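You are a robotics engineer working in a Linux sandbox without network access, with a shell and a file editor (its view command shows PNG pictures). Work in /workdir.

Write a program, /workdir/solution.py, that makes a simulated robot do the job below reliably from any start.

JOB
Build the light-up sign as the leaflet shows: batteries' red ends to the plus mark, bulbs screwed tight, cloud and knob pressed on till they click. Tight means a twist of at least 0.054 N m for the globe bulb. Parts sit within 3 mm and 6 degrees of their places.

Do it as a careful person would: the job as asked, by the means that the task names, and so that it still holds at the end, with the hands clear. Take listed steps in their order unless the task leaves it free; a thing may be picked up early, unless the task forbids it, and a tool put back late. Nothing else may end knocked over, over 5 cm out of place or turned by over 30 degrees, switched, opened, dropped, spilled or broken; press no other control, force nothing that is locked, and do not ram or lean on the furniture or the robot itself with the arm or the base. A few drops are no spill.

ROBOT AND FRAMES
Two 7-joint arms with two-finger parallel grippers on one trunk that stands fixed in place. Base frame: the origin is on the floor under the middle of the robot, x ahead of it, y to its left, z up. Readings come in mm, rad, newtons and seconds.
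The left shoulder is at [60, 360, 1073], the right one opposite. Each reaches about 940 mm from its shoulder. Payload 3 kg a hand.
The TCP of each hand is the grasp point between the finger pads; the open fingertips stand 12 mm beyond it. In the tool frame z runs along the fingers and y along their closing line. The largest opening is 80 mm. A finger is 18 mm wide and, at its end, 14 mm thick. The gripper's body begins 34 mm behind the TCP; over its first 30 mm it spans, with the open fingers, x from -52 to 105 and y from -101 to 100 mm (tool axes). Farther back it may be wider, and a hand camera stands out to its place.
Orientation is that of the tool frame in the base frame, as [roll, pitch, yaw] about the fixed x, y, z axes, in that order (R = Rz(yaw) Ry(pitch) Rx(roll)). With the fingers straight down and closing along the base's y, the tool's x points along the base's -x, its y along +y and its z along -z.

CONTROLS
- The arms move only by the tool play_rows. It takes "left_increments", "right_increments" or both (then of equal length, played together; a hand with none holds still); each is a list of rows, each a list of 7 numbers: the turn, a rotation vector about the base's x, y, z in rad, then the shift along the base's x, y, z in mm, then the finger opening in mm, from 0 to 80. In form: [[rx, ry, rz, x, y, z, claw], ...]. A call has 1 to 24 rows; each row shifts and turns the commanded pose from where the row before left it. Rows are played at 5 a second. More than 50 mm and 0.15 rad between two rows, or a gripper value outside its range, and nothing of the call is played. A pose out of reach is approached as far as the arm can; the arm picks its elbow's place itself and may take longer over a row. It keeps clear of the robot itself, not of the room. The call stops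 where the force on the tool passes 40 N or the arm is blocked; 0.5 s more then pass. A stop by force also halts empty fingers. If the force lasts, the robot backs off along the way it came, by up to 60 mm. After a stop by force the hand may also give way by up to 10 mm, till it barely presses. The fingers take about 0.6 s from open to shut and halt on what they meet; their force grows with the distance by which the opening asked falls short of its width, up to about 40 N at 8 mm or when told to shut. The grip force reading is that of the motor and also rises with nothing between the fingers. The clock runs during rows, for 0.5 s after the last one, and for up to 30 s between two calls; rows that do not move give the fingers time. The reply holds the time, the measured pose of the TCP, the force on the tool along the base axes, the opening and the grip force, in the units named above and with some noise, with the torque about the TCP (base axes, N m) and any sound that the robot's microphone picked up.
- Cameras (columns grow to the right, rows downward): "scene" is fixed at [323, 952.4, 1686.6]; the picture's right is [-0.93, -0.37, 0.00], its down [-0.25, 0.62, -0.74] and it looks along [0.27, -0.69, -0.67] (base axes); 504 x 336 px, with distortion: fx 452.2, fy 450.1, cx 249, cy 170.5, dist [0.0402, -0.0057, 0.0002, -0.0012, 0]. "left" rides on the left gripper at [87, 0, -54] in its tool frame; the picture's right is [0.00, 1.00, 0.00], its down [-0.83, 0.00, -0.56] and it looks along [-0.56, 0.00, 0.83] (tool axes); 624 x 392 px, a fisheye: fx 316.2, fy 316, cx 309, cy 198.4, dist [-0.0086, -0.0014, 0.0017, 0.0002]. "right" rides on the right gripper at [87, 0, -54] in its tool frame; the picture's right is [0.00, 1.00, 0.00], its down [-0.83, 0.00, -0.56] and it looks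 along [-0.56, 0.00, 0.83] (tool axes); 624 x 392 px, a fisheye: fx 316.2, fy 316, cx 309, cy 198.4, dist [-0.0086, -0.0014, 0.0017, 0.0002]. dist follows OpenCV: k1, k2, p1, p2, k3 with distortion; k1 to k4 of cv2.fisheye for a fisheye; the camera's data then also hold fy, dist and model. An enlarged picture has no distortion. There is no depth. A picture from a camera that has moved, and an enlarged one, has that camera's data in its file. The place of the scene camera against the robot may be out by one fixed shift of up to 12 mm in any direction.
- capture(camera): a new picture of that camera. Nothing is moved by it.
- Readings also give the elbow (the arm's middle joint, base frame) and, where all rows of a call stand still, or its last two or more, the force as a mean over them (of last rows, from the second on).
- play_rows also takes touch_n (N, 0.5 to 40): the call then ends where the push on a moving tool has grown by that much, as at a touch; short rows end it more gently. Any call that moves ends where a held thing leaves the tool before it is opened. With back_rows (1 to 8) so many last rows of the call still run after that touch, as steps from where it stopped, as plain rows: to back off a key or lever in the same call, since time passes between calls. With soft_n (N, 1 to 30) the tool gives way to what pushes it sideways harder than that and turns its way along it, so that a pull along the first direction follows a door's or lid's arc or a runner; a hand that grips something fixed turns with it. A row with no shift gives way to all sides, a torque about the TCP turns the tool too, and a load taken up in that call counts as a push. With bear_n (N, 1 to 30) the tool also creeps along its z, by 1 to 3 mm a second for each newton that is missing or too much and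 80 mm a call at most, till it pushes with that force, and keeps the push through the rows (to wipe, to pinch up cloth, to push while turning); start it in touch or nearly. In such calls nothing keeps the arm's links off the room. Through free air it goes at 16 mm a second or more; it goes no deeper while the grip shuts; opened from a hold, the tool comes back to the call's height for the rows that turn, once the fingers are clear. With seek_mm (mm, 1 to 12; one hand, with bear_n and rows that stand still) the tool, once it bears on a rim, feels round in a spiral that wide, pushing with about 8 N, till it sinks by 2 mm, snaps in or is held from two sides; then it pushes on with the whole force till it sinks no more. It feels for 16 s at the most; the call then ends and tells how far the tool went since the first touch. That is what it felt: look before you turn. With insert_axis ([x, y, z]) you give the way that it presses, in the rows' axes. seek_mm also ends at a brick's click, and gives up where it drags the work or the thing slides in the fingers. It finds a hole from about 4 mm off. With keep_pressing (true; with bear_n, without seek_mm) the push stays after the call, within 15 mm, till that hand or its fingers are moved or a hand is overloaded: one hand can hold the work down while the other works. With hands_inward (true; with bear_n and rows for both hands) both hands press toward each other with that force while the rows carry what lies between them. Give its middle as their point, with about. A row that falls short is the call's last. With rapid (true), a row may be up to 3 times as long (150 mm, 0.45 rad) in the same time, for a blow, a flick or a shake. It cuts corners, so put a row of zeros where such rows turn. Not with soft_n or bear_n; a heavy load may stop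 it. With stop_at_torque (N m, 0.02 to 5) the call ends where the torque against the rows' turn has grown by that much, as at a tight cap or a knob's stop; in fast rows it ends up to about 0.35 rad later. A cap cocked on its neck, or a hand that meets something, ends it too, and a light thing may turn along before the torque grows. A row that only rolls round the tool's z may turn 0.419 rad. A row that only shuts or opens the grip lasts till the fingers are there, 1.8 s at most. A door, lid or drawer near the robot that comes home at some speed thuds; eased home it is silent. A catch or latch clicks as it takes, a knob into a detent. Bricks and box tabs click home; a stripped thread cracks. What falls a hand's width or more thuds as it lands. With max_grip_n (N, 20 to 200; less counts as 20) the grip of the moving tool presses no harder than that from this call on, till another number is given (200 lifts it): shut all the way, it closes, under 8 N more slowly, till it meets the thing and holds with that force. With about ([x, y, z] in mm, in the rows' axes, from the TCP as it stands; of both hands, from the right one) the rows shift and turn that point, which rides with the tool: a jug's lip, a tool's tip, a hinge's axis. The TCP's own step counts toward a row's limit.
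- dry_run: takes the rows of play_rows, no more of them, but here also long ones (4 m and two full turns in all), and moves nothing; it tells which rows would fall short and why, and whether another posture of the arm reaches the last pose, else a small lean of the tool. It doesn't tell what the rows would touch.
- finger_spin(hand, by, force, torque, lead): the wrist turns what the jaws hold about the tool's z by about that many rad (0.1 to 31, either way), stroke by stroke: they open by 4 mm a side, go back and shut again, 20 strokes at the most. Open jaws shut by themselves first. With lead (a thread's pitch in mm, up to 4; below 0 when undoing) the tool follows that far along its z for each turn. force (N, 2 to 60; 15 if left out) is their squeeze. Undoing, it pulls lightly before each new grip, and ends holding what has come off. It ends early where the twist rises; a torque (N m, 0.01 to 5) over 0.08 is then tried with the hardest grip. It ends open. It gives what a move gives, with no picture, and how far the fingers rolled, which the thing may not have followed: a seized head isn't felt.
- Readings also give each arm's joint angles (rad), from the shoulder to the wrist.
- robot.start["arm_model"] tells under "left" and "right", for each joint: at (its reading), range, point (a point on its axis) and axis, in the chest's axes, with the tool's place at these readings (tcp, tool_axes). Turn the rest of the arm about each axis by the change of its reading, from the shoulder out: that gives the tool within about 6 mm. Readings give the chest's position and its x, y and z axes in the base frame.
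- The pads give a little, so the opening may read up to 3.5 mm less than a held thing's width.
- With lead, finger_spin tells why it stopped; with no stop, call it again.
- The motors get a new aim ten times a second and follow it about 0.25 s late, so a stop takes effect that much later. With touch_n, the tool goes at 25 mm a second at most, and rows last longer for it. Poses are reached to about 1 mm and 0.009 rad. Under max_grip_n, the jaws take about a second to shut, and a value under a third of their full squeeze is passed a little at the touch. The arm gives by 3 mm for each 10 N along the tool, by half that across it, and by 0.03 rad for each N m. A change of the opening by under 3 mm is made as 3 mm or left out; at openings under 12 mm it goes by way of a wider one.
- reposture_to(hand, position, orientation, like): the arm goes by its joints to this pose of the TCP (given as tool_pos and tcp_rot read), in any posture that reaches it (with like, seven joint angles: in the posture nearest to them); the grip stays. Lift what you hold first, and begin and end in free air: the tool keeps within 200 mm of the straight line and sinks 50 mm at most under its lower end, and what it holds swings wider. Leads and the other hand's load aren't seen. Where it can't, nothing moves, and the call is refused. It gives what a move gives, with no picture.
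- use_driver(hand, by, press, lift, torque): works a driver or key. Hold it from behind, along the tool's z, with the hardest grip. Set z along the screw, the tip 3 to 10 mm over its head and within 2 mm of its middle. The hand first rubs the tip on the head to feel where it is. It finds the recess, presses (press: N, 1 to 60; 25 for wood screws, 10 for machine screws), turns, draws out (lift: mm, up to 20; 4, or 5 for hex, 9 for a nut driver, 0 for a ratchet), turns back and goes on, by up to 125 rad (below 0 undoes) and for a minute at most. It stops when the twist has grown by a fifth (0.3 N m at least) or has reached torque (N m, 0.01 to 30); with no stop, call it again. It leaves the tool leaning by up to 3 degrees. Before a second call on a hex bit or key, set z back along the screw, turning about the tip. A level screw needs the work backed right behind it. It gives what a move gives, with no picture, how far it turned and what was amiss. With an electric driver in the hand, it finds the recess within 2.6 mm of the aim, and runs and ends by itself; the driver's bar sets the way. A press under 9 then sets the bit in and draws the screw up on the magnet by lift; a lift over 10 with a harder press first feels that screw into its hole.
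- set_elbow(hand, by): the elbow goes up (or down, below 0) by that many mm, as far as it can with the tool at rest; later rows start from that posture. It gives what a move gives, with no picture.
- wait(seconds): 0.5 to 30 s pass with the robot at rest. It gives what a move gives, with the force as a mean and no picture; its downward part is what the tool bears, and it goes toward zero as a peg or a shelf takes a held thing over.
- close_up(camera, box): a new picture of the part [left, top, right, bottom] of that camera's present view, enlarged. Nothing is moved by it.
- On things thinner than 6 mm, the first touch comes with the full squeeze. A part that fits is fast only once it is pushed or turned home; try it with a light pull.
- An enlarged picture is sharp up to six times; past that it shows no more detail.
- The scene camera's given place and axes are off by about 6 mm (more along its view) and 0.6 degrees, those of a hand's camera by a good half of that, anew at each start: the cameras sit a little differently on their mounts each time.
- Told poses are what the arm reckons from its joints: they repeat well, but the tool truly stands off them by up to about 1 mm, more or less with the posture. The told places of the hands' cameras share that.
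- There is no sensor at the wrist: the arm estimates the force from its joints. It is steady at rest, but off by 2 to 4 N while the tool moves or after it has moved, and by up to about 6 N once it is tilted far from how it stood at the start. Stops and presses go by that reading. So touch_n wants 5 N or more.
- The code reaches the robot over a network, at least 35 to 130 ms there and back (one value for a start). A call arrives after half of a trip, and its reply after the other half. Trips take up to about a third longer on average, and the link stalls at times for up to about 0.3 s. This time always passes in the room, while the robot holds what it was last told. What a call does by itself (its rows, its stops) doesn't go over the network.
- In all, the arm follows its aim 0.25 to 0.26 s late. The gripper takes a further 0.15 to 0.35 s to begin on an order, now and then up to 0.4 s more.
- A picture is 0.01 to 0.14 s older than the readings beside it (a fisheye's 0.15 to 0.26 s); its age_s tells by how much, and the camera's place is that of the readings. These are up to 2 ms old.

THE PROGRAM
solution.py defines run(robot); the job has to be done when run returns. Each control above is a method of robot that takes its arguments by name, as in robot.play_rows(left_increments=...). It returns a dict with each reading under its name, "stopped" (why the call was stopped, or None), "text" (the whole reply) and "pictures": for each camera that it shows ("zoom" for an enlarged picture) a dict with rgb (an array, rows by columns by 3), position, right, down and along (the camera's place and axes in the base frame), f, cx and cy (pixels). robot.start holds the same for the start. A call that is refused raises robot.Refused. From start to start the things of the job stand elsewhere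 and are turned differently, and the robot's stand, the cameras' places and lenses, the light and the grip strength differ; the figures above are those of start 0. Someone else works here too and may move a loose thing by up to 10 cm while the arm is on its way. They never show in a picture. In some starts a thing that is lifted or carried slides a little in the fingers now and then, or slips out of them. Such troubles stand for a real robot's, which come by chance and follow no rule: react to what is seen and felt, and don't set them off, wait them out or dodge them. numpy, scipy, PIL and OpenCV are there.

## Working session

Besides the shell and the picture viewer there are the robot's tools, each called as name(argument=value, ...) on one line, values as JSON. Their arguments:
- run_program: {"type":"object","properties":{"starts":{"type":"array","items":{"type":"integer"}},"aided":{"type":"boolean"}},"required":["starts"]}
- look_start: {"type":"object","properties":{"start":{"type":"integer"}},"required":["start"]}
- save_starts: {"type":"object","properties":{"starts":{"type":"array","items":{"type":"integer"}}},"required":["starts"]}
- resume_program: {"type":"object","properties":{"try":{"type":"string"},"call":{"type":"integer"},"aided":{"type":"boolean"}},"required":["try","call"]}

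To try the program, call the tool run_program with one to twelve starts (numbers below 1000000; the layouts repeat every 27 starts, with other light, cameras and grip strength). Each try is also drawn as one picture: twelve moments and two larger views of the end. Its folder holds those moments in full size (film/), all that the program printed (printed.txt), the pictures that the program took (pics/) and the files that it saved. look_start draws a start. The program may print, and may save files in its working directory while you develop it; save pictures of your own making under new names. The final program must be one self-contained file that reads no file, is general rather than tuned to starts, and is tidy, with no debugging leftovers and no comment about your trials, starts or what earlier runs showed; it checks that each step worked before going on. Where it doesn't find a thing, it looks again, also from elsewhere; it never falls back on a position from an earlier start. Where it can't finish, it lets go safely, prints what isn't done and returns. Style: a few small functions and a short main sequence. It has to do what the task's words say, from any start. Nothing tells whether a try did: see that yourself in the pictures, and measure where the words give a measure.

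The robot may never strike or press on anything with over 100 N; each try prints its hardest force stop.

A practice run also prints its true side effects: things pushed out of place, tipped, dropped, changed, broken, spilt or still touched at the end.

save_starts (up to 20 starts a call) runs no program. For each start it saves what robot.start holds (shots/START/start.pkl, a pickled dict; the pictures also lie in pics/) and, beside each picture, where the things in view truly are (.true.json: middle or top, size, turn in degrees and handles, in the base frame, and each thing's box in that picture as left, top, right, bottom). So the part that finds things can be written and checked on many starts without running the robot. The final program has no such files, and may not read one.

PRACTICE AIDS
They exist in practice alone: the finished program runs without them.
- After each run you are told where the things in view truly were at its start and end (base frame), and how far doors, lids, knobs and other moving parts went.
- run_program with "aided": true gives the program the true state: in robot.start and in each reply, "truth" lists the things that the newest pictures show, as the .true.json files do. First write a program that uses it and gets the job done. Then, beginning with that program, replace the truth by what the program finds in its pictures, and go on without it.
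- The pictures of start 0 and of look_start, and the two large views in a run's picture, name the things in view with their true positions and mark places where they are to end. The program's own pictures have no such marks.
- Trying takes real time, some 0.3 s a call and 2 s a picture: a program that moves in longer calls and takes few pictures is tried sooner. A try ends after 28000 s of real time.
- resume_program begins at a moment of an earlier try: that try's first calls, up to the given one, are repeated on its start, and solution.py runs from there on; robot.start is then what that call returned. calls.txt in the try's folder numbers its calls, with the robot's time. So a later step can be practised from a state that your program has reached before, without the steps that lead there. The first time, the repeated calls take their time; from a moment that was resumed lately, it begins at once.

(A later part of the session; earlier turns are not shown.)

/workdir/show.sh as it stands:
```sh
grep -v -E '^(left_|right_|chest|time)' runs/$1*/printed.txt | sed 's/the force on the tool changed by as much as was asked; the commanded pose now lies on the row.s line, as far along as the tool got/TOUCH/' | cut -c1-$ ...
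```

run_program(starts=[0,3,5,9,11,12])

```text
start 0: the program ran to its end; ended at 420 s after 251 calls; force stops 0; side effects: none; picture: runs/013_start0/film.png
truly, at the start (base frame, mm): sign board middle [825.0, 69.0, 757.0], turned -84.0 degrees; large star middle [755.0, 353.0, 751.0], turned -87.0 degrees; crescent moon middle [603.0, 304.0, 745.0], turned -107.0 degrees; globe bulb middle [608.0, -132.0, 767.0], turned -96.0 degrees; globe bulb middle [663.0, -137.0, 767.0], turned -96.0 degrees; globe bulb middle [717.0, -143.0, 767.0], turned -96.0 degrees; globe bulb middle [772.0, -148.0, 767.0], turned -96.0 degrees; globe bulb middle [827.0, -154.0, 767.0], turned -96.0 degrees; small battery middle [601.0, 42.0, 751.0], turned -69.0 degrees; small battery middle [640.0, 57.0, 751.0], turned -69.0 degrees; cloud cover middle [616.0, 159.0, 747.0], turned -61.0 degrees; dimmer knob middle [630.0, -33.0, 748.0], turned -99.0 degrees; bulb holder middle [717.0, -143.0, 749.0], turned -96.0 degrees; battery rest middle [621.0, 50.0, 744.0], turned -69.0 degrees
truly, at the end (base frame, mm): sign board middle [810.0, 83.0, 757.0], turned -87.0 degrees; large star middle [808.0, 144.0, 765.0], turned -87.0 degrees; crescent moon middle [865.0, 27.0, 759.0], turned -87.0 degrees; globe bulb middle [608.0, -132.0, 767.0], turned -96.0 degrees; globe bulb middle [663.0, -137.0, 767.0], turned -96.0 degrees; globe bulb middle [717.0, -143.0, 767.0], turned -96.0 degrees; globe bulb middle [772.0, -148.0, 767.0], turned -96.0 degrees; globe bulb middle [827.0, -154.0, 767.0], turned -96.0 degrees; small battery middle [752.0, -8.0, 763.0], turned -87.0 degrees; cloud cover middle [765.0, -7.0, 778.0], turned -88.0 degrees; dimmer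 knob middle [630.0, -33.0, 748.0], turned -99.0 degrees

295.6 insert star at (-0.2 -0.3 1.5 | -0.0 0.1 -0.4) [0.3s]
   040_offset_at_seat fit_part>offset_at_seat>sight_board 0.89 (754.5 117.2 739.2 | 0.0 0.0 -84.9) d (-0.3 -0.1 0.0 | 0.0 0.0 0.0)
   040_offset_at_seat _run_code>fit_part>offset_at_seat 0.79 (743.4 176.3 753.2 | 0.0 0.0 -85.1) d (0.2 0.2 0.0 | 0.0 0.0 -0.2)
298.9 offset_at_seat 0.34 [0.2s]
302.6 survey board(754 115 -85) holder(716 -145 84) rest(621 49 111) knob(628 -33 0) [0.8s]
302.6 best_stand board (754.3 115.2 739.2 | 0.0 0.0 -84.9) -> (748.3 225.2 739.2 | 0.0 0.0 -84.9) cost 0.0 [0.2s]
   042_slide bring_seats>slide>sight_board 0.84 (754.9 117.2 739.2 | 0.0 0.0 -85.0) d (-0.4 0.7 0.0 | 0.0 0.0 0.2)
   312.8 bring_seats>slide>grip (711.0 27.8 786.9 | 0.0 -0.0 -85.0) F[-0.6  0.7  1.9] op 50.1: heard: pop
328.4 survey board(752 223 -88) holder(716 -145 84) rest(621 49 111) knob(628 -33 0) [0.8s]
328.4 best_stand bulb holder (716.2 -145.5 739.2 | 0.0 0.0 84.0) -> (646.2 -75.5 739.2 | 0.0 0.0 114.0) cost 0.2 [0.1s]
   044_sight slide>sight>match 0.46 (730.5 -138.6 739.2 | 0.0 0.0 84.6) d (-3.7 0.5 0.0 | 0.0 0.0 -0.1)
trouble: the bulb holder is not where it was
347.6 survey board(752 223 -88) holder(716 -146 84) rest(621 49 111) knob(628 -33 0) [0.8s]
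347.6 best_stand bulb holder (716.4 -145.8 739.2 | 0.0 0.0 83.9) -> (646.4 -75.8 739.2 | 0.0 0.0 113.9) cost 0.6 [0.1s]
   046_sight slide>sight>match 0.46 (733.4 -138.7 739.2 | 0.0 0.0 84.6) d (-4.0 0.8 0.0 | 0.0 0.0 -0.0)
trouble: the bulb holder is not where it was
365.1 survey board(752 223 -88) holder(716 -145 84) rest(621 49 111) knob(628 -33 0) [0.8s]
365.1 best_stand bulb holder (716.1 -145.5 739.2 | 0.0 0.0 83.8) -> (646.1 -75.5 739.2 | 0.0 0.0 113.8) cost 0.4 [0.1s]
   048_sight slide>sight>match 0.46 (732.8 -139.0 739.2 | 0.0 0.0 84.6) d (-1.4 0.3 0.0 | 0.0 0.0 -0.1)
trouble: the bulb holder is not where it was
not done: bulb
384.4 survey board(752 223 -88) holder(716 -145 84) rest(621 49 111) knob(628 -33 0) [0.8s]
384.4 best_stand bulb holder (716.0 -145.4 739.2 | 0.0 0.0 83.8) -> (716.0 -145.4 739.2 | 0.0 0.0 83.8) cost 0.0 [0.0s]
386.9 survey board(752 223 -88) holder(716 -146 84) rest(621 49 111) knob(627 -33 0) [0.9s]
386.9 best_stand board (751.8 222.6 739.2 | 0.0 0.0 -87.6) -> (808.7 80.6 739.2 | 0.0 0.0 -87.3) cost 26.8 [0.0s]
   051_slide slide_back>slide>sight_board 0.80 (752.2 223.9 739.2 | 0.0 0.0 -87.7) d (0.2 0.3 0.0 | 0.0 0.0 0.5)
414.2 survey board(809 80 -87) holder(716 -146 84) rest(621 49 111) knob(627 -33 0) [0.8s]

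start 3: the program ran to its end; ended at 655 s after 348 calls; force stops 0; side effects: none; picture: runs/013_start3/film.png
truly, at the start (base frame, mm): sign board middle [799.0, 54.0, 757.0], turned -89.0 degrees; large star middle [767.0, 328.0, 751.0], turned -70.0 degrees; crescent moon middle [627.0, 358.0, 745.0], turned -93.0 degrees; globe bulb middle [635.0, -148.0, 767.0], turned -87.0 degrees; globe bulb middle [690.0, -146.0, 767.0], turned -87.0 degrees; globe bulb middle [745.0, -143.0, 767.0], turned -87.0 degrees; globe bulb middle [800.0, -140.0, 767.0], turned -87.0 degrees; globe bulb middle [855.0, -137.0, 767.0], turned -87.0 degrees; small battery middle [578.0, 104.0, 751.0], turned -92.0 degrees; small battery middle [620.0, 103.0, 751.0], turned -92.0 degrees; cloud cover middle [617.0, 197.0, 747.0], turned -99.0 degrees; dimmer knob middle [661.0, 29.0, 748.0], turned -93.0 degrees; battery rest middle [599.0, 103.0, 744.0], turned -92.0 degrees; bulb holder middle [745.0, -143.0, 749.0], turned -87.0 degrees
truly, at the end (base frame, mm): sign board middle [746.0, 96.0, 757.0], turned -95.0 degrees; large star middle [753.0, 155.0, 765.0], turned -95.0 degrees; crescent moon middle [792.0, 31.0, 759.0], turned -95.0 degrees; globe bulb middle [795.0, 151.0, 778.0], turned 134.0 degrees; globe bulb middle [571.0, -151.0, 767.0], turned -66.0 degrees; globe bulb middle [621.0, -129.0, 767.0], turned -66.0 degrees; globe bulb middle [672.0, -107.0, 767.0], turned -66.0 degrees; globe bulb middle [722.0, -85.0, 767.0], turned -66.0 degrees; small battery middle [700.0, 12.0, 763.0], turned -95.0 degrees; small battery middle [675.0, 14.0, 763.0], turned -96.0 degrees; cloud cover middle [698.0, 108.0, 770.0], turned -91.0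 degrees; dimmer knob middle [637.0, 34.0, 748.0], turned -84.0 degrees
b(638 32 -0) [1.4s]
549.0 best_stand board (744.9 94.7 740.5 | 0.0 0.0 -95.5) -> (744.9 194.7 740.5 | 0.0 0.0 -90.5) cost 0.0 [0.2s]
   058_slide bring_seats>slide>sight_board 0.96 (746.1 95.9 740.5 | 0.0 0.0 -95.5) d (0.1 1.2 0.0 | 0.0 0.0 -0.2)
trouble: the board is not in the fingers
567.8 survey board(745 95 -96) holder(620 -131 113) rest(596 103 88) knob(638 33 -0) [1.5s]
567.8 best_stand board (745.0 95.3 740.5 | 0.0 0.0 -95.5) -> (745.0 195.3 740.5 | 0.0 0.0 -90.5) cost 0.0 [0.2s]
   060_slide bring_seats>slide>sight_board 0.96 (746.1 95.8 740.5 | 0.0 0.0 -95.6) d (-0.5 -0.5 0.0 | 0.0 0.0 0.1)
trouble: the board is not in the fingers
not done: bulb
586.9 survey board(745 95 -96) holder(620 -131 113) rest(596 103 88) knob(638 32 -0) [1.7s]
586.9 best_stand bulb holder (620.2 -131.5 740.5 | 0.0 0.0 113.3) -> (742.5 -140.7 740.5 | 0.0 0.0 93.2) cost 0.0 [0.0s]
   062_sight slide>sight>match 0.78 (642.1 -116.8 740.5 | 0.0 0.0 114.6) d (0.7 -0.7 0.0 | 0.0 0.0 0.9)
trouble: the bulb holder is not where it was
604.7 survey board(745 95 -96) holder(620 -132 113) rest(596 103 88) knob(638 32 -0) [1.6s]
604.7 best_stand bulb holder (620.2 -131.5 740.5 | 0.0 0.0 113.3) -> (742.4 -140.7 740.5 | 0.0 0.0 93.2) cost 0.0 [0.0s]
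   064_sight slide>sight>match 0.78 (641.0 -117.5 740.5 | 0.0 0.0 114.6) d (-0.5 -0.8 0.0 | 0.0 0.0 0.9)
trouble: the bulb holder is not where it was
622.5 survey board(745 95 -96) holder(621 -131 113) rest(596 103 88) knob(638 32 -0) [2.2s]
622.5 best_stand bulb holder (620.7 -131.4 740.5 | 0.0 0.0 113.4) -> (743.0 -140.8 740.5 | 0.0 0.0 93.3) cost 0.0 [0.0s]
   066_sight slide>sight>match 0.78 (642.6 -116.8 740.5 | 0.0 0.0 114.6) d (0.6 -0.8 0.0 | 0.0 0.0 0.9)
trouble: the bulb holder is not where it was
641.4 survey board(745 95 -96) holder(620 -131 113) rest(596 103 89) knob(638 32 0) [2.1s]
641.4 best_stand board (744.9 95.1 740.5 | 0.0 0.0 -95.5) -> (744.9 95.1 740.5 | 0.0 0.0 -95.5) cost 161.0 [0.0s]
trouble: the board is not back in its place
645.1 survey board(745 95 -96) holder(620 -131 113) rest(596 103 88) knob(638 33 -0) [2.2s]
645.1 best_stand board (744.8 95.4 740.5 | 0.0 0.0 -95.5) -> (744.8 95.4 740.5 | 0.0 0.0 -95.5) cost 161.0 [0.0s]
trouble: the board is not back in its place
649.1 survey board(745 95 -96) holder(620 -131 113) rest(596 103 88) knob(638 33 -0) [1.9s]
649.1 best_stand board (744.8 95.2 740.5 | 0.0 0.0 -95.5) -> (744.8 95.2 740.5 | 0.0 0.0 -95.5) cost 161.0 [0.0s]
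trouble: the board is not back in its place

start 5: the program ran to its end; ended at 1124 s after 458 calls; force stops 0; side effects: none; picture: runs/013_start5/film.png
truly, at the start (base frame, mm): sign board middle [785.0, 77.0, 757.0], turned -85.0 degrees; large star middle [826.0, 342.0, 751.0], turned -90.0 degrees; crescent moon middle [642.0, 365.0, 745.0], turned -105.0 degrees; globe bulb middle [692.0, -122.0, 767.0], turned -95.0 degrees; globe bulb middle [747.0, -127.0, 767.0], turned -95.0 degrees; globe bulb middle [802.0, -132.0, 767.0], turned -95.0 degrees; globe bulb middle [856.0, -137.0, 767.0], turned -95.0 degrees; globe bulb middle [911.0, -142.0, 767.0], turned -95.0 degrees; small battery middle [580.0, 106.0, 751.0], turned -72.0 degrees; small battery middle [619.0, 119.0, 751.0], turned -72.0 degrees; cloud cover middle [612.0, 223.0, 747.0], turned -68.0 degrees; dimmer knob middle [589.0, 40.0, 748.0], turned -117.0 degrees; battery rest middle [599.0, 112.0, 744.0], turned -72.0 degrees; bulb holder middle [802.0, -132.0, 749.0], turned -95.0 degrees
truly, at the end (base frame, mm): sign board middle [780.0, 77.0, 757.0], turned -84.0 degrees; large star middle [775.0, 137.0, 765.0], turned -84.0 degrees; crescent moon middle [838.0, 23.0, 759.0], turned -84.0 degrees; globe bulb middle [818.0, 141.0, 778.0], turned 127.0 degrees; globe bulb middle [778.0, 185.0, 778.0], turned 129.0 degrees; globe bulb middle [788.0, 90.0, 778.0], turned 125.0 degrees; globe bulb middle [725.0, 161.0, 778.0], turned 98.0 degrees; globe bulb middle [731.0, 103.0, 778.0], turned 97.0 degrees; cloud cover middle [740.0, -15.0, 778.0], turned -85.0 degrees; dimmer knob middle [843.0, -30.0, 766.0], turned -110.0 degrees
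(-0.1 -0.0 0.0 | 0.0 0.0 1.9)
   080_hold _run_code>fit_part>pick 0.86 (589.0 41.1 739.5 | 0.0 0.0 -0.1) d (-0.5 -0.0 0.0 | 0.0 0.0 0.0)
1012.9 pick knob hold (0.8 -0.1 -18.2 | 0.1 -0.0 75.0) op 22.6 [0.3s]
   081_hold fit_part>insert>check_hold 0.90 (796.0 85.3 845.8 | 1.1 -0.7 4.8) d (0.8 0.2 -1.0 | 0.6 0.8 0.0)
1017.8 check_hold kept [0.1s]
   082_insert fit_part>insert>sight_board 0.96 (734.5 194.4 739.5 | 0.0 0.0 -85.2) d (0.2 0.5 0.0 | 0.0 0.0 -0.1)
   1026.6 insert>feel>move (795.8 86.8 784.8 | -0.3 0.1 -70.2) F[2.  1.  1.8] op 22.6: stopped in row 10 (left hand): TOUCH
   1028.3 insert>feel>move (795.7 86.8 784.8 | 0.2 -0.0 -70.2) F[ 2.  -0.8  1.3] op 22.6: stopped in row 5 (left hand): TOUCH
   1031.2 _run_code>fit_part>insert (795.3 86.8 775.9 | 0.3 -0.8 -70.1) F[0.3 0.2 1.1] op 22.6: the left tool went since the first touch: [-0.5, 0.3, -8.8] / stopped in row 3 (left hand): it sank and bears again, or is held from two sides; the commanded pose is now the measured one
1032.5 insert knob at (-0.3 -0.4 0.8 | -0.6 -0.5 0.1) [0.3s]
   083_offset_at_seat fit_part>offset_at_seat>sight_board 1.00 (734.4 194.4 739.5 | 0.0 0.0 -85.3) d (-1.4 0.4 0.0 | 0.0 0.0 -0.1)
   083_offset_at_seat _run_code>fit_part>offset_at_seat 1.00 (795.4 86.2 758.0 | 0.0 0.0 -85.3) d (-0.2 -0.0 0.0 | 0.0 0.0 -0.0)
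1035.8 offset_at_seat 0.17 [0.2s]
   1047.9 _run_code>fit_part>press (796.0 86.4 786.6 | 0.7 -0.2 -85.1) F[-0.5  0.4 23.8] op 0.0: heard: snap
1047.9 press z 12.8 F [-0.5, 0.4, 23.8] [0.0s]
1053.2 survey board(734 194 -85) holder(631 -18 85) rest(600 112 108) [0.4s]
1053.2 best_stand bulb holder (631.3 -18.2 739.5 | 0.0 0.0 84.8) -> (801.4 -127.5 739.5 | 0.0 0.0 84.8) cost 0.4 [0.0s]
   085_sight slide>sight>match 0.91 (622.0 -13.2 739.5 | 0.0 0.0 84.7) d (-0.2 -1.1 0.0 | 0.0 0.0 0.0)
1090.9 survey board(734 194 -85) holder(803 -123 85) rest(600 112 108) [0.4s]
1093.2 survey board(734 195 -85) holder(803 -123 85) rest(600 112 108) [0.4s]
1093.2 best_stand board (733.7 194.7 739.5 | 0.0 0.0 -85.3) -> (780.4 76.8 739.5 | 0.0 0.0 -84.6) cost 2.8 [0.0s]
   088_slide slide_back>slide>sight_board 0.86 (734.2 194.9 739.5 | 0.0 0.0 -85.4) d (-0.1 0.5 0.0 | 0.0 0.0 0.2)
   1102.9 slide_back>slide>grip (690.6 106.2 786.7 | -0.4 -0.2 -85.7) F[ 0.6 -1.   0. ] op 49.9: heard: pop
   1105.9 slide>feel>move (708.9 61.5 788.4 | -0.3 -0.2 -84.8) F[ 3.8 -3.4  1.7] op 49.9: stopped in row 12 (left hand): TOUCH
1119.7 survey board(780 77 -84) holder(803 -123 85) rest(600 112 108) [0.4s]

start 9: the program ran to its end; ended at 1140 s after 481 calls; force stops 0; side effects: none; picture: runs/013_start9/film.png
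truly, at the start (base frame, mm): sign board middle [772.0, 66.0, 757.0], turned -90.0 degrees; large star middle [813.0, 318.0, 751.0], turned -80.0 degrees; crescent moon middle [618.0, 271.0, 745.0], turned -122.0 degrees; globe bulb middle [586.0, -160.0, 767.0], turned -89.0 degrees; globe bulb middle [641.0, -159.0, 767.0], turned -89.0 degrees; globe bulb middle [696.0, -158.0, 767.0], turned -89.0 degrees; globe bulb middle [751.0, -157.0, 767.0], turned -89.0 degrees; globe bulb middle [806.0, -156.0, 767.0], turned -89.0 degrees; small battery middle [603.0, 83.0, 751.0], turned -74.0 degrees; small battery middle [644.0, 94.0, 751.0], turned -74.0 degrees; cloud cover middle [606.0, 181.0, 747.0], turned -91.0 degrees; dimmer knob middle [569.0, 22.0, 748.0], turned -89.0 degrees; battery rest middle [623.0, 89.0, 744.0], turned -74.0 degrees; bulb holder middle [696.0, -158.0, 749.0], turned -89.0 degrees
truly, at the end (base frame, mm): sign board middle [772.0, 66.0, 757.0], turned -91.0 degrees; large star middle [774.0, 126.0, 765.0], turned -91.0 degrees; crescent moon middle [823.0, 5.0, 759.0], turned -91.0 degrees; globe bulb middle [817.0, 125.0, 778.0], turned 150.0 degrees; globe bulb middle [783.0, 173.0, 778.0], turned 137.0 degrees; globe bulb middle [781.0, 78.0, 778.0], turned 150.0 degrees; globe bulb middle [727.0, 156.0, 778.0], turned 149.0 degrees; globe bulb middle [726.0, 97.0, 778.0], turned 150.0 degrees; cloud cover middle [721.0, -21.0, 777.0], turned -91.0 degrees; dimmer knob middle [822.0, -48.0, 766.0], turned -44.0 degrees
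8.5 | 0.0 0.0 -74.2) roll 4 short 0 seat (817.8 147.3 775.8 | 0.0 0.0 -50.7) short 0 [0.0s]
   081_sight pick>sight>match 1.00 (568.6 22.1 740.5 | 0.0 0.0 -2.7) d (-1.0 -0.1 0.0 | 0.0 0.0 -2.7)
   082_hold _run_code>fit_part>pick 0.25 (567.8 18.9 740.5 | 0.0 0.0 0.3) d (2.9 -1.6 0.0 | 0.0 0.0 -0.0)
trouble: the knob is not well in the fingers
1016.8 survey board(777 265 -96) rest(623 89 106) knob(628 -5 1) holder(658 -40 111) [1.1s]
1016.8 choose_grasp knob (628.3 -5.1 758.5 | 0.0 0.0 -73.9) roll 4 short 0 seat (818.0 147.7 775.8 | 0.0 0.0 -50.7) short 0 [0.0s]
   084_sight pick>sight>match 0.97 (627.0 -3.2 740.5 | 0.0 0.0 -0.5) d (-0.7 0.2 0.0 | 0.0 0.0 -0.5)
   085_hold _run_code>fit_part>pick 0.92 (627.5 -3.2 740.5 | 0.0 0.0 1.5) d (0.1 0.4 0.0 | 0.0 0.0 -0.0)
1027.3 pick knob hold (-0.6 -0.1 -18.6 | -0.1 0.0 74.6) op 22.7 [0.3s]
   086_hold fit_part>insert>check_hold 0.92 (818.4 147.1 846.7 | 0.4 -0.1 24.2) d (0.8 0.3 -0.6 | 0.2 0.6 0.0)
1032.2 check_hold kept [0.1s]
   087_insert fit_part>insert>sight_board 0.94 (778.2 264.6 740.5 | 0.0 0.0 -95.7) d (-1.0 -0.0 0.0 | 0.0 0.0 0.1)
   1043.3 insert>feel>move (819.7 146.8 785.7 | -0.0 -0.1 -50.5) F[-0.7  0.8  0. ] op 22.7: stopped in row 11 (left hand): TOUCH
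1046.9 insert knob at (-0.7 0.9 1.5 | 0.2 -0.0 0.3) [0.3s]
   088_offset_at_seat fit_part>offset_at_seat>sight_board 0.96 (778.3 264.5 740.5 | 0.0 0.0 -95.8) d (-1.0 1.0 0.0 | 0.0 0.0 -0.5)
   088_offset_at_seat _run_code>fit_part>offset_at_seat 1.00 (818.1 147.1 759.0 | 0.0 0.0 -95.8) d (-0.5 -0.2 0.0 | 0.0 0.0 0.0)
1050.2 offset_at_seat 0.57 [0.2s]
   1058.1 _run_code>fit_part>press (819.6 146.7 786.4 | 0.4 -0.3 -96.1) F[ 0.5 -0.1 11.4] op 0.0: heard: snap
1058.1 press z 11.6 F [0.5, -0.1, 11.4] [0.0s]
1063.6 survey board(777 265 -96) rest(623 88 105) holder(657 -41 111) [0.5s]
1063.6 best_stand bulb holder (657.3 -40.7 740.5 | 0.0 0.0 111.2) -> (695.8 -160.6 740.5 | 0.0 0.0 91.4) cost 0.0 [0.0s]
   090_sight slide>sight>match 0.89 (662.5 -39.0 740.5 | 0.0 0.0 111.3) d (-4.1 0.1 0.0 | 0.0 0.0 0.2)
1099.3 survey board(777 265 -96) rest(623 88 106) holder(697 -163 92) [2.1s]
1103.1 survey board(777 265 -96) rest(623 88 106) holder(697 -163 92) [1.9s]
1103.1 best_stand board (776.9 264.7 740.5 | 0.0 0.0 -95.7) -> (771.0 65.4 740.5 | 0.0 0.0 -90.5) cost 0.3 [0.0s]
   093_slide slide_back>slide>sight_board 0.85 (778.2 265.2 740.5 | 0.0 0.0 -95.9) d (-0.6 1.1 0.0 | 0.0 0.0 -0.0)
1133.3 survey board(771 65 -91) rest(623 89 106) holder(697 -163 92) [2.1s]

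start 11: the program ran to its end; ended at 1148 s after 497 calls; force stops 0; side effects: none; picture: runs/013_start11/film.png
truly, at the start (base frame, mm): sign board middle [795.0, 61.0, 757.0], turned -85.0 degrees; large star middle [791.0, 346.0, 751.0], turned -79.0 degrees; crescent moon middle [604.0, 367.0, 745.0], turned -74.0 degrees; globe bulb middle [677.0, -143.0, 767.0], turned -90.0 degrees; globe bulb middle [732.0, -143.0, 767.0], turned -90.0 degrees; globe bulb middle [787.0, -143.0, 767.0], turned -90.0 degrees; globe bulb middle [842.0, -144.0, 767.0], turned -90.0 degrees; globe bulb middle [897.0, -144.0, 767.0], turned -90.0 degrees; small battery middle [600.0, 44.0, 751.0], turned -72.0 degrees; small battery middle [640.0, 57.0, 751.0], turned -72.0 degrees; cloud cover middle [623.0, 178.0, 747.0], turned -89.0 degrees; dimmer knob middle [656.0, -72.0, 748.0], turned -96.0 degrees; battery rest middle [620.0, 50.0, 744.0], turned -72.0 degrees; bulb holder middle [787.0, -143.0, 749.0], turned -90.0 degrees
truly, at the end (base frame, mm): sign board middle [798.0, 60.0, 757.0], turned -88.0 degrees; large star middle [798.0, 120.0, 765.0], turned -88.0 degrees; crescent moon middle [852.0, 1.0, 759.0], turned -88.0 degrees; globe bulb middle [840.0, 121.0, 778.0], turned 126.0 degrees; globe bulb middle [805.0, 167.0, 778.0], turned 154.0 degrees; globe bulb middle [807.0, 72.0, 778.0], turned 122.0 degrees; globe bulb middle [749.0, 148.0, 778.0], turned 124.0 degrees; globe bulb middle [751.0, 89.0, 778.0], turned 125.0 degrees; cloud cover middle [751.0, -30.0, 778.0], turned -89.0 degrees; dimmer knob middle [853.0, -52.0, 766.0], turned -112.0 degrees
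: 2 / stopped: the twist at the wrist rose to the torque asked for
   081_offset_at_seat screw>offset_at_seat>sight_board 0.63 (762.6 241.7 741.1 | 0.0 0.0 -95.6) d (1.2 0.6 0.0 | 0.0 0.0 0.3)
   081_offset_at_seat fit_part>screw>offset_at_seat 0.86 (719.6 276.6 786.3 | 0.0 0.0 -95.6) d (0.1 0.2 0.0 | 0.0 0.0 0.0)
1023.8 offset_at_seat 0.25 [0.2s]
1028.4 survey board(762 239 -96) holder(643 -20 99) rest(620 49 108) knob(617 5 -0) [0.5s]
1028.4 choose_grasp knob (617.4 5.1 759.1 | 0.0 0.0 -75.3) roll 2 short 0 seat (802.8 121.5 776.4 | 0.0 0.0 -50.6) short 0 [0.0s]
   083_sight pick>sight>match 0.97 (618.6 7.8 741.1 | 0.0 0.0 -0.3) d (-0.3 0.1 0.0 | 0.0 0.0 -0.3)
   084_hold _run_code>fit_part>pick 0.92 (618.6 7.9 741.1 | 0.0 0.0 -0.3) d (-0.1 0.1 0.0 | 0.0 0.0 0.0)
1038.2 pick knob hold (-0.2 -0.3 -18.4 | 0.3 -0.0 74.9) op 22.4 [0.3s]
   085_hold fit_part>insert>check_hold 0.93 (803.8 121.6 846.7 | 0.9 0.7 24.0) d (0.5 0.4 -0.7 | -0.5 0.9 -0.0)
1042.8 check_hold kept [0.1s]
   086_insert fit_part>insert>sight_board 0.97 (764.2 241.6 741.1 | 0.0 0.0 -95.7) d (-0.2 -1.0 0.0 | 0.0 0.0 0.2)
   1053.6 insert>feel>move (805.2 123.9 786.4 | 0.0 -0.1 -50.4) F[-1.7  0.   0. ] op 22.4: stopped in row 11 (left hand): TOUCH
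1057.2 insert knob at (-0.2 0.1 1.6 | -0.2 0.4 -0.3) [0.3s]
   087_offset_at_seat fit_part>offset_at_seat>sight_board 1.00 (764.1 241.6 741.1 | 0.0 0.0 -95.8) d (-1.0 -1.2 0.0 | 0.0 0.0 0.1)
   087_offset_at_seat _run_code>fit_part>offset_at_seat 1.00 (804.0 124.0 759.6 | 0.0 0.0 -95.8) d (-0.3 -0.3 0.0 | 0.0 0.0 0.0)
1060.3 offset_at_seat 0.42 [0.2s]
   1068.1 _run_code>fit_part>press (805.9 123.7 787.8 | -0.1 -0.6 -96.0) F[-4.1  2.3 11. ] op 0.0: heard: snap
1068.1 press z 12.4 F [-4.1, 2.3, 11.0] [0.0s]
1073.4 survey board(762 239 -96) holder(644 -20 99) rest(620 49 108) [0.4s]
1073.4 best_stand bulb holder (643.8 -20.0 741.1 | 0.0 0.0 99.3) -> (785.2 -140.3 741.1 | 0.0 0.0 89.0) cost 0.0 [0.0s]
   089_sight slide>sight>match 0.80 (635.4 -16.7 741.1 | 0.0 0.0 99.5) d (0.6 0.2 0.0 | 0.0 0.0 -1.0)
1113.4 survey board(762 239 -96) holder(787 -137 89) rest(619 49 108) [0.5s]
1115.5 survey board(762 239 -96) holder(787 -137 89) rest(620 49 108) [0.5s]
1115.5 best_stand board (762.4 239.3 741.1 | 0.0 0.0 -95.6) -> (799.4 56.7 741.1 | 0.0 0.0 -89.7) cost 4.3 [0.0s]
   092_slide slide_back>slide>sight_board 0.88 (763.4 241.2 741.1 | 0.0 0.0 -95.8) d (1.0 1.0 0.0 | 0.0 0.0 -0.1)
1143.6 survey board(797 57 -89) holder(787 -137 89) rest(619 49 108) [0.4s]

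start 12: the program ran to its end; ended at 964 s after 456 calls; force stops 0; side effects: none; picture: runs/013_start12/film.png
truly, at the start (base frame, mm): sign board middle [807.0, 79.0, 757.0], turned -94.0 degrees; large star middle [795.0, 383.0, 751.0], turned -61.0 degrees; crescent moon middle [651.0, 314.0, 745.0], turned -94.0 degrees; globe bulb middle [634.0, -110.0, 767.0], turned -91.0 degrees; globe bulb middle [689.0, -111.0, 767.0], turned -91.0 degrees; globe bulb middle [744.0, -113.0, 767.0], turned -91.0 degrees; globe bulb middle [799.0, -114.0, 767.0], turned -91.0 degrees; globe bulb middle [854.0, -115.0, 767.0], turned -91.0 degrees; small battery middle [574.0, 108.0, 751.0], turned -70.0 degrees; small battery middle [613.0, 122.0, 751.0], turned -70.0 degrees; cloud cover middle [633.0, 229.0, 747.0], turned -98.0 degrees; dimmer knob middle [581.0, 11.0, 748.0], turned -73.0 degrees; battery rest middle [594.0, 115.0, 744.0], turned -70.0 degrees; bulb holder middle [744.0, -113.0, 749.0], turned -91.0 degrees
truly, at the end (base frame, mm): sign board middle [805.0, 83.0, 757.0], turned -93.0 degrees; large star middle [810.0, 144.0, 765.0], turned -93.0 degrees; crescent moon middle [854.0, 21.0, 759.0], turned -93.0 degrees; globe bulb middle [853.0, 141.0, 778.0], turned 117.0 degrees; globe bulb middle [821.0, 190.0, 778.0], turned 118.0 degrees; globe bulb middle [816.0, 95.0, 778.0], turned 120.0 degrees; globe bulb middle [764.0, 175.0, 778.0], turned 117.0 degrees; globe bulb middle [761.0, 116.0, 782.0], turned -3.0 degrees; cloud cover middle [751.0, -2.0, 778.0], turned -94.0 degrees; dimmer knob middle [581.0, 11.0, 748.0], turned -73.0 degrees
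3 -0.1 0.0 | 0.0 0.0 -0.2)
   076_hold _run_code>fit_part>pick 0.74 (742.7 -33.2 774.0 | 0.0 0.0 88.8) d (0.3 0.1 0.0 | 0.0 0.0 -0.0)
857.0 pick bulb hold (0.7 -0.4 -4.4 | 7.2 7.2 -134.9) op 22.8 [0.4s]
   077_hold fit_part>insert>check_hold 0.88 (697.3 193.5 860.1 | -0.4 -0.7 173.6) d (0.3 0.3 -0.4 | -0.2 0.6 0.0)
862.2 check_hold kept [0.1s]
   078_insert fit_part>insert>sight_board 0.78 (740.6 159.8 740.0 | 0.0 0.0 -96.3) d (0.6 0.2 0.0 | 0.0 0.0 0.3)
873.6 insert bulb at (0.4 0.0 4.6 | -0.2 -0.1 0.3) [0.3s]
   079_offset_at_seat fit_part>offset_at_seat>sight_board 0.72 (739.9 156.8 740.0 | 0.0 0.0 -96.3) d (-0.4 -0.4 0.0 | 0.0 0.0 -0.5)
   079_offset_at_seat _run_code>fit_part>offset_at_seat 0.83 (697.6 195.3 789.5 | 0.0 0.0 -96.3) d (-2.0 2.2 0.0 | 0.0 0.0 -0.0)
876.5 offset_at_seat 2.97 [0.2s]
trouble: the bulb does not sit in its place
879.6 survey board(739 159 -96) holder(631 -32 89) rest(592 115 110) knob(580 9 1) [0.5s]
879.6 choose_grasp bulb (741.4 -34.2 778.0 | 0.0 0.0 -76.2) roll -1 short 0 seat (696.4 194.6 789.2 | 0.0 0.0 -51.3) short 0 [0.1s]
   081_sight pick>sight>match 0.00 (736.4 -21.3 774.0 | 0.0 0.0 0.0) d (0.2 -0.3 0.0 | 0.0 0.0 0.0)
trouble: the bulb is not where it was
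888.5 survey board(740 159 -96) holder(632 -32 89) rest(592 115 110) knob(581 9 1) [0.5s]
888.5 choose_grasp bulb (741.9 -34.0 778.0 | 0.0 0.0 -76.1) roll -1 short 0 seat (696.7 194.7 789.2 | 0.0 0.0 -51.3) short 0 [0.1s]
   083_sight pick>sight>match 0.00 (736.1 -21.3 774.0 | 0.0 0.0 -0.0) d (0.5 0.2 0.0 | 0.0 0.0 -0.0)
trouble: the bulb is not where it was
not done: bulb
896.1 survey board(739 159 -96) holder(632 -32 89) rest(592 115 110) knob(581 9 1) [0.5s]
896.1 best_stand bulb holder (631.8 -31.9 740.0 | 0.0 0.0 88.8) -> (742.2 -111.6 740.0 | 0.0 0.0 88.8) cost 0.0 [0.0s]
   085_sight slide>sight>match 0.86 (633.6 -29.0 740.0 | 0.0 0.0 89.1) d (1.8 -0.1 0.0 | 0.0 0.0 -0.8)
932.8 survey board(740 159 -96) holder(742 -109 89) rest(592 115 110) knob(581 9 1) [0.5s]
934.9 survey board(739 159 -96) holder(742 -109 89) rest(592 115 110) knob(581 9 0) [1.0s]
934.9 best_stand board (739.5 159.4 740.0 | 0.0 0.0 -96.3) -> (806.2 79.7 740.0 | 0.0 0.0 -94.4) cost 0.0 [0.0s]
   088_slide slide_back>slide>sight_board 0.87 (740.1 160.4 740.0 | 0.0 0.0 -96.2) d (0.3 2.2 0.0 | 0.0 0.0 -0.5)
   950.0 slide>feel>move (750.5 1.9 788.0 | -0.3 0.2 -94.0) F[-2.8  3.2  2.9] op 50.2: heard: pop
959.1 survey board(804 82 -93) holder(743 -109 89) rest(592 115 110) knob(581 9 0) [0.5s]
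```

```bash
cd /workdir; for s in 0 3; do echo "=== $s"; sh show.sh 013_start$s/ 230 | grep -v -E 'calibrate |sight_board|choose_grasp|check_hold kept|_sight |_hold ' ; done
```

```text
=== 0
=== 3grep: runs/013_start0/*/printed.txt: No such file or directory
grep: runs/013_start3/*/printed.txt: No such file or directory
```

```bash
cd /workdir && cat > show.sh <<'EOF'
# show.sh RUN START [width] ; brief.sh hides routine lines
grep -v -E '^(left_|right_|chest|time)' runs/$1_start$2/printed.txt | sed 's/_run_code>//' | cut -c1-${3:-260}
EOF
cat > brief.sh <<'EOF'
sh show.sh $1 $2 ${3:-230} | grep -v -E '_calibrate |sight_board|choose_grasp|check_hold kept|_sight |_hold |_offset_at_seat '
EOF
for s in 0 3; do echo "=== $s"; sh brief.sh 013 $s; done
```

```text
=== 0
4.9 survey board(828 63 -85) holder(719 -150 84) rest(623 45 111) star(754 349 57) cloud(619 155 -61) moon(605 294 -106) knob(631 -36 0) battery(603 38 -69) [7.8s]
29.8 calibrate (array([ 1.76, -2.37,  0.45,  0.19,  0.12, -0.13]), np.float64(739.2323271666362)) [0.7s]
36.4 survey board(824 67 -85) holder(716 -146 84) rest(619 48 111) star(749 351 57) cloud(615 157 -61) moon(601 296 -105) battery(600 41 -68) [6.5s]
36.4 best_stand board (823.5 66.6 739.2 | 0.0 0.0 -84.8) -> (787.5 86.6 739.2 | 0.0 0.0 -84.8) cost 0.0 [0.1s]
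   56.7 slide>feel>move (779.8 -23.8 772.3 | -0.1 11.7 -174.5) F[-2.4  0.5  0.4] op 52.4: stopped in row 2 (left hand): TOUCH
72.3 survey board(788 86 -84) holder(716 -146 84) rest(620 48 111) star(749 351 57) cloud(616 157 -61) moon(601 296 -105) battery(600 41 -68) knob(628 -33 0) [1.5s]
83.1 pick battery hold (0.6 0.1 -9.2 | 0.1 -0.0 0.1) op 9.0 [0.4s]
97.8 insert battery at (-0.1 0.5 6.2 | -0.3 0.1 0.1) [0.4s]
101.3 offset_at_seat 0.50 [0.3s]
   109.2 fit_part>press (761.0 -3.6 780.3 | 0.3 -0.2 -85.0) F[ 0.   0.7 10.9] op 0.0: heard: snap
109.2 press z 13.1 F [0.0, 0.7, 10.9] [0.0s]
114.5 survey board(788 86 -85) holder(716 -146 84) rest(620 48 111) star(749 351 57) cloud(615 157 -61) moon(601 296 -105) battery(640 56 -70) knob(628 -33 0) [2.5s]
126.6 pick battery hold (0.9 0.1 -10.4 | -0.0 0.0 0.2) op 9.0 [0.4s]
140.3 insert battery at (-0.0 0.2 6.2 | -0.0 0.0 0.2) [0.3s]
143.6 offset_at_seat 0.63 [0.2s]
   151.4 fit_part>press (738.9 -5.9 780.3 | 0.2 -0.0 -84.1) F[-0.7  3.6  9. ] op 0.0: heard: snap
151.4 press z 13.1 F [-0.7, 3.6, 9.0] [0.0s]
158.2 survey board(789 87 -84) holder(716 -146 84) rest(621 49 111) star(749 351 57) cloud(615 157 -61) moon(601 296 -105) knob(628 -33 0) [1.4s]
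169.5 pick cloud hold (3.3 1.1 -17.6 | -0.1 -0.1 0.2) op 50.0 [0.5s]
184.0 insert cloud at (-0.1 -0.0 0.8 | -0.1 0.0 0.1) [0.3s]
187.1 offset_at_seat 0.95 [0.2s]
   198.9 fit_part>press (749.6 -4.7 796.0 | 0.3 -0.1 -84.7) F[-1.6  0.  23.6] op 0.0: heard: snap
198.9 press z 12.5 F [-1.6, 0.0, 23.6] [0.0s]
204.3 survey board(790 86 -84) holder(716 -146 84) rest(621 49 111) star(749 351 57) moon(601 296 -104) knob(628 -33 0) [1.6s]
204.3 best_stand board (789.7 86.1 739.2 | 0.0 0.0 -84.1) -> (753.7 116.1 739.2 | 0.0 0.0 -84.1) cost 22.9 [0.2s]
226.3 survey board(754 115 -85) holder(716 -146 84) rest(621 49 111) star(749 351 57) moon(601 296 -104) knob(628 -33 0) [1.4s]
241.2 pick moon hold (1.8 14.0 -17.0 | -12.0 -0.2 89.7) op 23.2 [0.3s]
256.2 insert moon at (-0.3 0.4 0.5 | 0.1 -0.4 -0.4) [0.3s]
259.5 offset_at_seat 0.19 [0.2s]
266.1 survey board(754 115 -85) holder(716 -146 84) rest(621 49 111) star(749 351 57) knob(628 -33 0) [1.3s]
276.4 pick star hold (1.0 -0.4 -23.0 | -0.1 0.2 125.7) op 24.1 [0.3s]
295.6 insert star at (-0.2 -0.3 1.5 | -0.0 0.1 -0.4) [0.3s]
298.9 offset_at_seat 0.34 [0.2s]
302.6 survey board(754 115 -85) holder(716 -145 84) rest(621 49 111) knob(628 -33 0) [0.8s]
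302.6 best_stand board (754.3 115.2 739.2 | 0.0 0.0 -84.9) -> (748.3 225.2 739.2 | 0.0 0.0 -84.9) cost 0.0 [0.2s]
   312.8 bring_seats>slide>grip (711.0 27.8 786.9 | 0.0 -0.0 -85.0) F[-0.6  0.7  1.9] op 50.1: heard: pop
328.4 survey board(752 223 -88) holder(716 -145 84) rest(621 49 111) knob(628 -33 0) [0.8s]
328.4 best_stand bulb holder (716.2 -145.5 739.2 | 0.0 0.0 84.0) -> (646.2 -75.5 739.2 | 0.0 0.0 114.0) cost 0.2 [0.1s]
trouble: the bulb holder is not where it was
347.6 survey board(752 223 -88) holder(716 -146 84) rest(621 49 111) knob(628 -33 0) [0.8s]
347.6 best_stand bulb holder (716.4 -145.8 739.2 | 0.0 0.0 83.9) -> (646.4 -75.8 739.2 | 0.0 0.0 113.9) cost 0.6 [0.1s]
trouble: the bulb holder is not where it was
365.1 survey board(752 223 -88) holder(716 -145 84) rest(621 49 111) knob(628 -33 0) [0.8s]
365.1 best_stand bulb holder (716.1 -145.5 739.2 | 0.0 0.0 83.8) -> (646.1 -75.5 739.2 | 0.0 0.0 113.8) cost 0.4 [0.1s]
trouble: the bulb holder is not where it was
not done: bulb
384.4 survey board(752 223 -88) holder(716 -145 84) rest(621 49 111) knob(628 -33 0) [0.8s]
384.4 best_stand bulb holder (716.0 -145.4 739.2 | 0.0 0.0 83.8) -> (716.0 -145.4 739.2 | 0.0 0.0 83.8) cost 0.0 [0.0s]
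386.9 survey board(752 223 -88) holder(716 -146 84) rest(621 49 111) knob(627 -33 0) [0.9s]
386.9 best_stand board (751.8 222.6 739.2 | 0.0 0.0 -87.6) -> (808.7 80.6 739.2 | 0.0 0.0 -87.3) cost 26.8 [0.0s]
414.2 survey board(809 80 -87) holder(716 -146 84) rest(621 49 111) knob(627 -33 0) [0.8s]
=== 3
6.4 survey board(800 47 -89) holder(746 -153 93) rest(597 100 88) star(762 324 2) cloud(616 195 -99) moon(627 352 -91) knob(663 22 0) battery(577 101 -91) [7.7s]
30.4 calibrate (array([ 1.26, -0.  ,  5.52,  0.22,  0.18,  0.19]), np.float64(740.4806026744715)) [0.8s]
36.7 survey board(797 53 -89) holder(744 -145 92) rest(598 103 88) star(761 325 2) cloud(616 196 -99) moon(627 352 -93) battery(577 104 -91) [6.4s]
36.7 best_stand board (797.2 52.7 740.5 | 0.0 0.0 -89.1) -> (785.2 62.7 740.5 | 0.0 0.0 -89.1) cost 0.0 [0.1s]
69.1 survey board(788 61 -90) holder(744 -145 92) rest(598 103 88) star(761 325 2) cloud(616 196 -99) moon(627 351 -93) battery(577 104 -91) [2.1s]
81.2 pick battery hold (0.3 0.1 -10.5 | -0.1 0.0 0.2) op 9.0 [0.4s]
   92.8 insert>feel>move (752.3 -24.1 789.1 | 0.1 1.4 -88.8) F[ 0.3 -0.8  0.9] op 9.0: stopped in row 11 (left hand): TOUCH
   94.7 insert>feel>move (751.7 -24.0 788.1 | 0.1 1.4 -89.3) F[ 0.  -0.9  1.1] op 9.0: stopped in row 7 (left hand): TOUCH
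   101.8 fit_part>insert (751.5 -26.2 777.6 | 0.4 2.2 -87.7) F[-0.2  0.2  3.3] op 9.0: the left tool went since the first touch: [-0.4, -2.1, -10.1] / stopped in row 3 (left hand): it sank and bears again, or is held from two side
103.2 insert battery at (0.3 -0.4 3.7 | 0.3 2.2 1.9) [0.3s]
106.4 offset_at_seat 1.57 [0.3s]
   114.2 fit_part>press (753.1 -26.4 782.1 | -0.1 0.1 -89.5) F[-0.3  0.8  7.1] op 0.0: heard: snap
114.2 press z 13.6 F [-0.3, 0.8, 7.1] [0.0s]
119.6 survey board(787 61 -90) holder(744 -145 92) rest(597 103 88) star(760 324 2) cloud(616 196 -99) moon(626 349 -92) battery(618 102 -91) [2.8s]
132.3 pick battery hold (1.5 0.4 -9.9 | 0.0 -0.0 0.0) op 9.0 [0.4s]
151.1 insert battery at (0.8 0.1 5.7 | 0.1 -0.1 -0.3) [0.3s]
154.3 offset_at_seat 0.73 [0.3s]
   164.1 fit_part>press (731.8 -26.8 780.8 | 0.4 -0.0 -89.2) F[ 1.5 -0.3 16.8] op 0.0: heard: snap
164.1 press z 12.3 F [1.5, -0.3, 16.8] [0.0s]
169.6 survey board(789 61 -89) holder(744 -145 92) rest(596 103 88) star(760 324 2) cloud(616 196 -99) moon(625 349 -92) [3.6s]
trouble: the cloud is not well in the fingers
189.5 survey board(789 61 -89) holder(744 -145 93) rest(596 103 88) star(760 325 2) cloud(629 267 -95) moon(627 352 -93) [2.8s]
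202.9 pick cloud hold (4.1 1.1 -17.0 | -0.3 -0.1 0.4) op 50.2 [0.5s]
218.8 insert cloud at (-0.4 0.5 1.1 | 0.0 0.1 0.1) [0.3s]
221.8 offset_at_seat 1.00 [0.2s]
   233.4 fit_part>press (742.5 -25.4 796.8 | 0.4 -0.0 -89.4) F[-2.2  0.6 24. ] op 0.0: heard: snap
233.4 press z 12.0 F [-2.2, 0.6, 24.0] [0.0s]
238.6 survey board(789 61 -89) holder(744 -145 92) rest(596 103 89) star(760 325 2) moon(627 351 -93) [2.0s]
238.6 best_stand board (789.3 60.9 740.5 | 0.0 0.0 -89.0) -> (735.3 100.9 740.5 | 0.0 0.0 -94.0) cost 5.4 [0.1s]
   254.3 slide>feel>move (682.2 22.1 791.7 | 0.4 -0.4 -94.2) F[ 2.6 -2.9  4. ] op 49.9: heard: pop
264.5 survey board(746 94 -95) holder(744 -145 92) rest(596 103 89) star(760 325 2) moon(626 350 -92) knob(640 32 -0) [2.3s]
279.8 pick moon hold (1.5 14.3 -17.0 | -11.8 -0.2 89.4) op 23.0 [0.4s]
298.7 insert moon at (0.9 0.1 -0.7 | 0.3 0.2 0.0) [0.3s]
302.0 offset_at_seat 0.74 [0.2s]
309.3 survey board(746 94 -95) holder(744 -145 93) rest(596 103 88) star(760 324 2) knob(639 32 -0) [1.7s]
319.9 pick star hold (0.5 0.1 -22.5 | 0.2 0.1 53.9) op 24.0 [0.3s]
334.4 insert star at (1.0 -0.8 0.2 | 0.2 -0.0 0.5) [0.3s]
337.6 offset_at_seat 0.58 [0.2s]
341.3 survey board(745 94 -95) holder(744 -145 93) rest(596 103 88) knob(639 32 -0) [0.8s]
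341.3 best_stand board (745.4 93.9 740.5 | 0.0 0.0 -95.2) -> (745.4 193.9 740.5 | 0.0 0.0 -90.2) cost 0.0 [0.2s]
364.1 survey board(745 95 -95) holder(744 -145 93) rest(596 103 88) knob(639 32 -0) [1.9s]
364.1 best_stand bulb holder (744.5 -144.7 740.5 | 0.0 0.0 92.5) -> (624.5 -134.7 740.5 | 0.0 0.0 112.5) cost 15.0 [0.2s]
397.1 survey board(745 94 -95) holder(620 -131 113) rest(596 103 88) knob(639 32 -0) [2.2s]
408.5 pick bulb hold (-1.0 0.2 -4.1 | 0.0 -0.1 -149.9) op 23.4 [0.3s]
425.6 insert bulb at (-0.4 -0.2 4.8 | 0.0 -0.0 0.1) [0.3s]
428.6 offset_at_seat 0.13 [0.2s]
   508.9 fit_part>screw (795.8 151.9 788.5 | -0.3 0.8 -127.0) F[ 0.3 -1.8 -0.5] op 36.5: fingers rolled: 15.691 / strokes: 7 / stopped: the twist at the wrist rose to the torque asked for
   521.9 fit_part>screw (796.3 152.1 788.6 | -0.2 0.9 -134.5) F[ 0.4 -2.3 -0.5] op 36.8: fingers rolled: 0.035 / strokes: 2 / stopped: the twist at the wrist rose to the torque asked for
524.9 offset_at_seat 0.09 [0.2s]
529.9 survey board(745 95 -95) holder(620 -131 113) rest(596 103 88) knob(639 32 -0) [1.8s]
529.9 best_stand board (745.0 94.8 740.5 | 0.0 0.0 -95.3) -> (745.0 194.8 740.5 | 0.0 0.0 -90.3) cost 0.0 [0.2s]
trouble: the board is not in the fingers
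549.0 survey board(745 95 -96) holder(620 -132 113) rest(596 103 88) knob(638 32 -0) [1.4s]
549.0 best_stand board (744.9 94.7 740.5 | 0.0 0.0 -95.5) -> (744.9 194.7 740.5 | 0.0 0.0 -90.5) cost 0.0 [0.2s]
trouble: the board is not in the fingers
567.8 survey board(745 95 -96) holder(620 -131 113) rest(596 103 88) knob(638 33 -0) [1.5s]
567.8 best_stand board (745.0 95.3 740.5 | 0.0 0.0 -95.5) -> (745.0 195.3 740.5 | 0.0 0.0 -90.5) cost 0.0 [0.2s]
trouble: the board is not in the fingers
not done: bulb
586.9 survey board(745 95 -96) holder(620 -131 113) rest(596 103 88) knob(638 32 -0) [1.7s]
586.9 best_stand bulb holder (620.2 -131.5 740.5 | 0.0 0.0 113.3) -> (742.5 -140.7 740.5 | 0.0 0.0 93.2) cost 0.0 [0.0s]
trouble: the bulb holder is not where it was
604.7 survey board(745 95 -96) holder(620 -132 113) rest(596 103 88) knob(638 32 -0) [1.6s]
604.7 best_stand bulb holder (620.2 -131.5 740.5 | 0.0 0.0 113.3) -> (742.4 -140.7 740.5 | 0.0 0.0 93.2) cost 0.0 [0.0s]
trouble: the bulb holder is not where it was
622.5 survey board(745 95 -96) holder(621 -131 113) rest(596 103 88) knob(638 32 -0) [2.2s]
622.5 best_stand bulb holder (620.7 -131.4 740.5 | 0.0 0.0 113.4) -> (743.0 -140.8 740.5 | 0.0 0.0 93.3) cost 0.0 [0.0s]
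trouble: the bulb holder is not where it was
641.4 survey board(745 95 -96) holder(620 -131 113) rest(596 103 89) knob(638 32 0) [2.1s]
641.4 best_stand board (744.9 95.1 740.5 | 0.0 0.0 -95.5) -> (744.9 95.1 740.5 | 0.0 0.0 -95.5) cost 161.0 [0.0s]
trouble: the board is not back in its place
645.1 survey board(745 95 -96) holder(620 -131 113) rest(596 103 88) knob(638 33 -0) [2.2s]
645.1 best_stand board (744.8 95.4 740.5 | 0.0 0.0 -95.5) -> (744.8 95.4 740.5 | 0.0 0.0 -95.5) cost 161.0 [0.0s]
trouble: the board is not back in its place
649.1 survey board(745 95 -96) holder(620 -131 113) rest(596 103 88) knob(638 33 -0) [1.9s]
649.1 best_stand board (744.8 95.2 740.5 | 0.0 0.0 -95.5) -> (744.8 95.2 740.5 | 0.0 0.0 -95.5) cost 161.0 [0.0s]
trouble: the board is not back in its place
```

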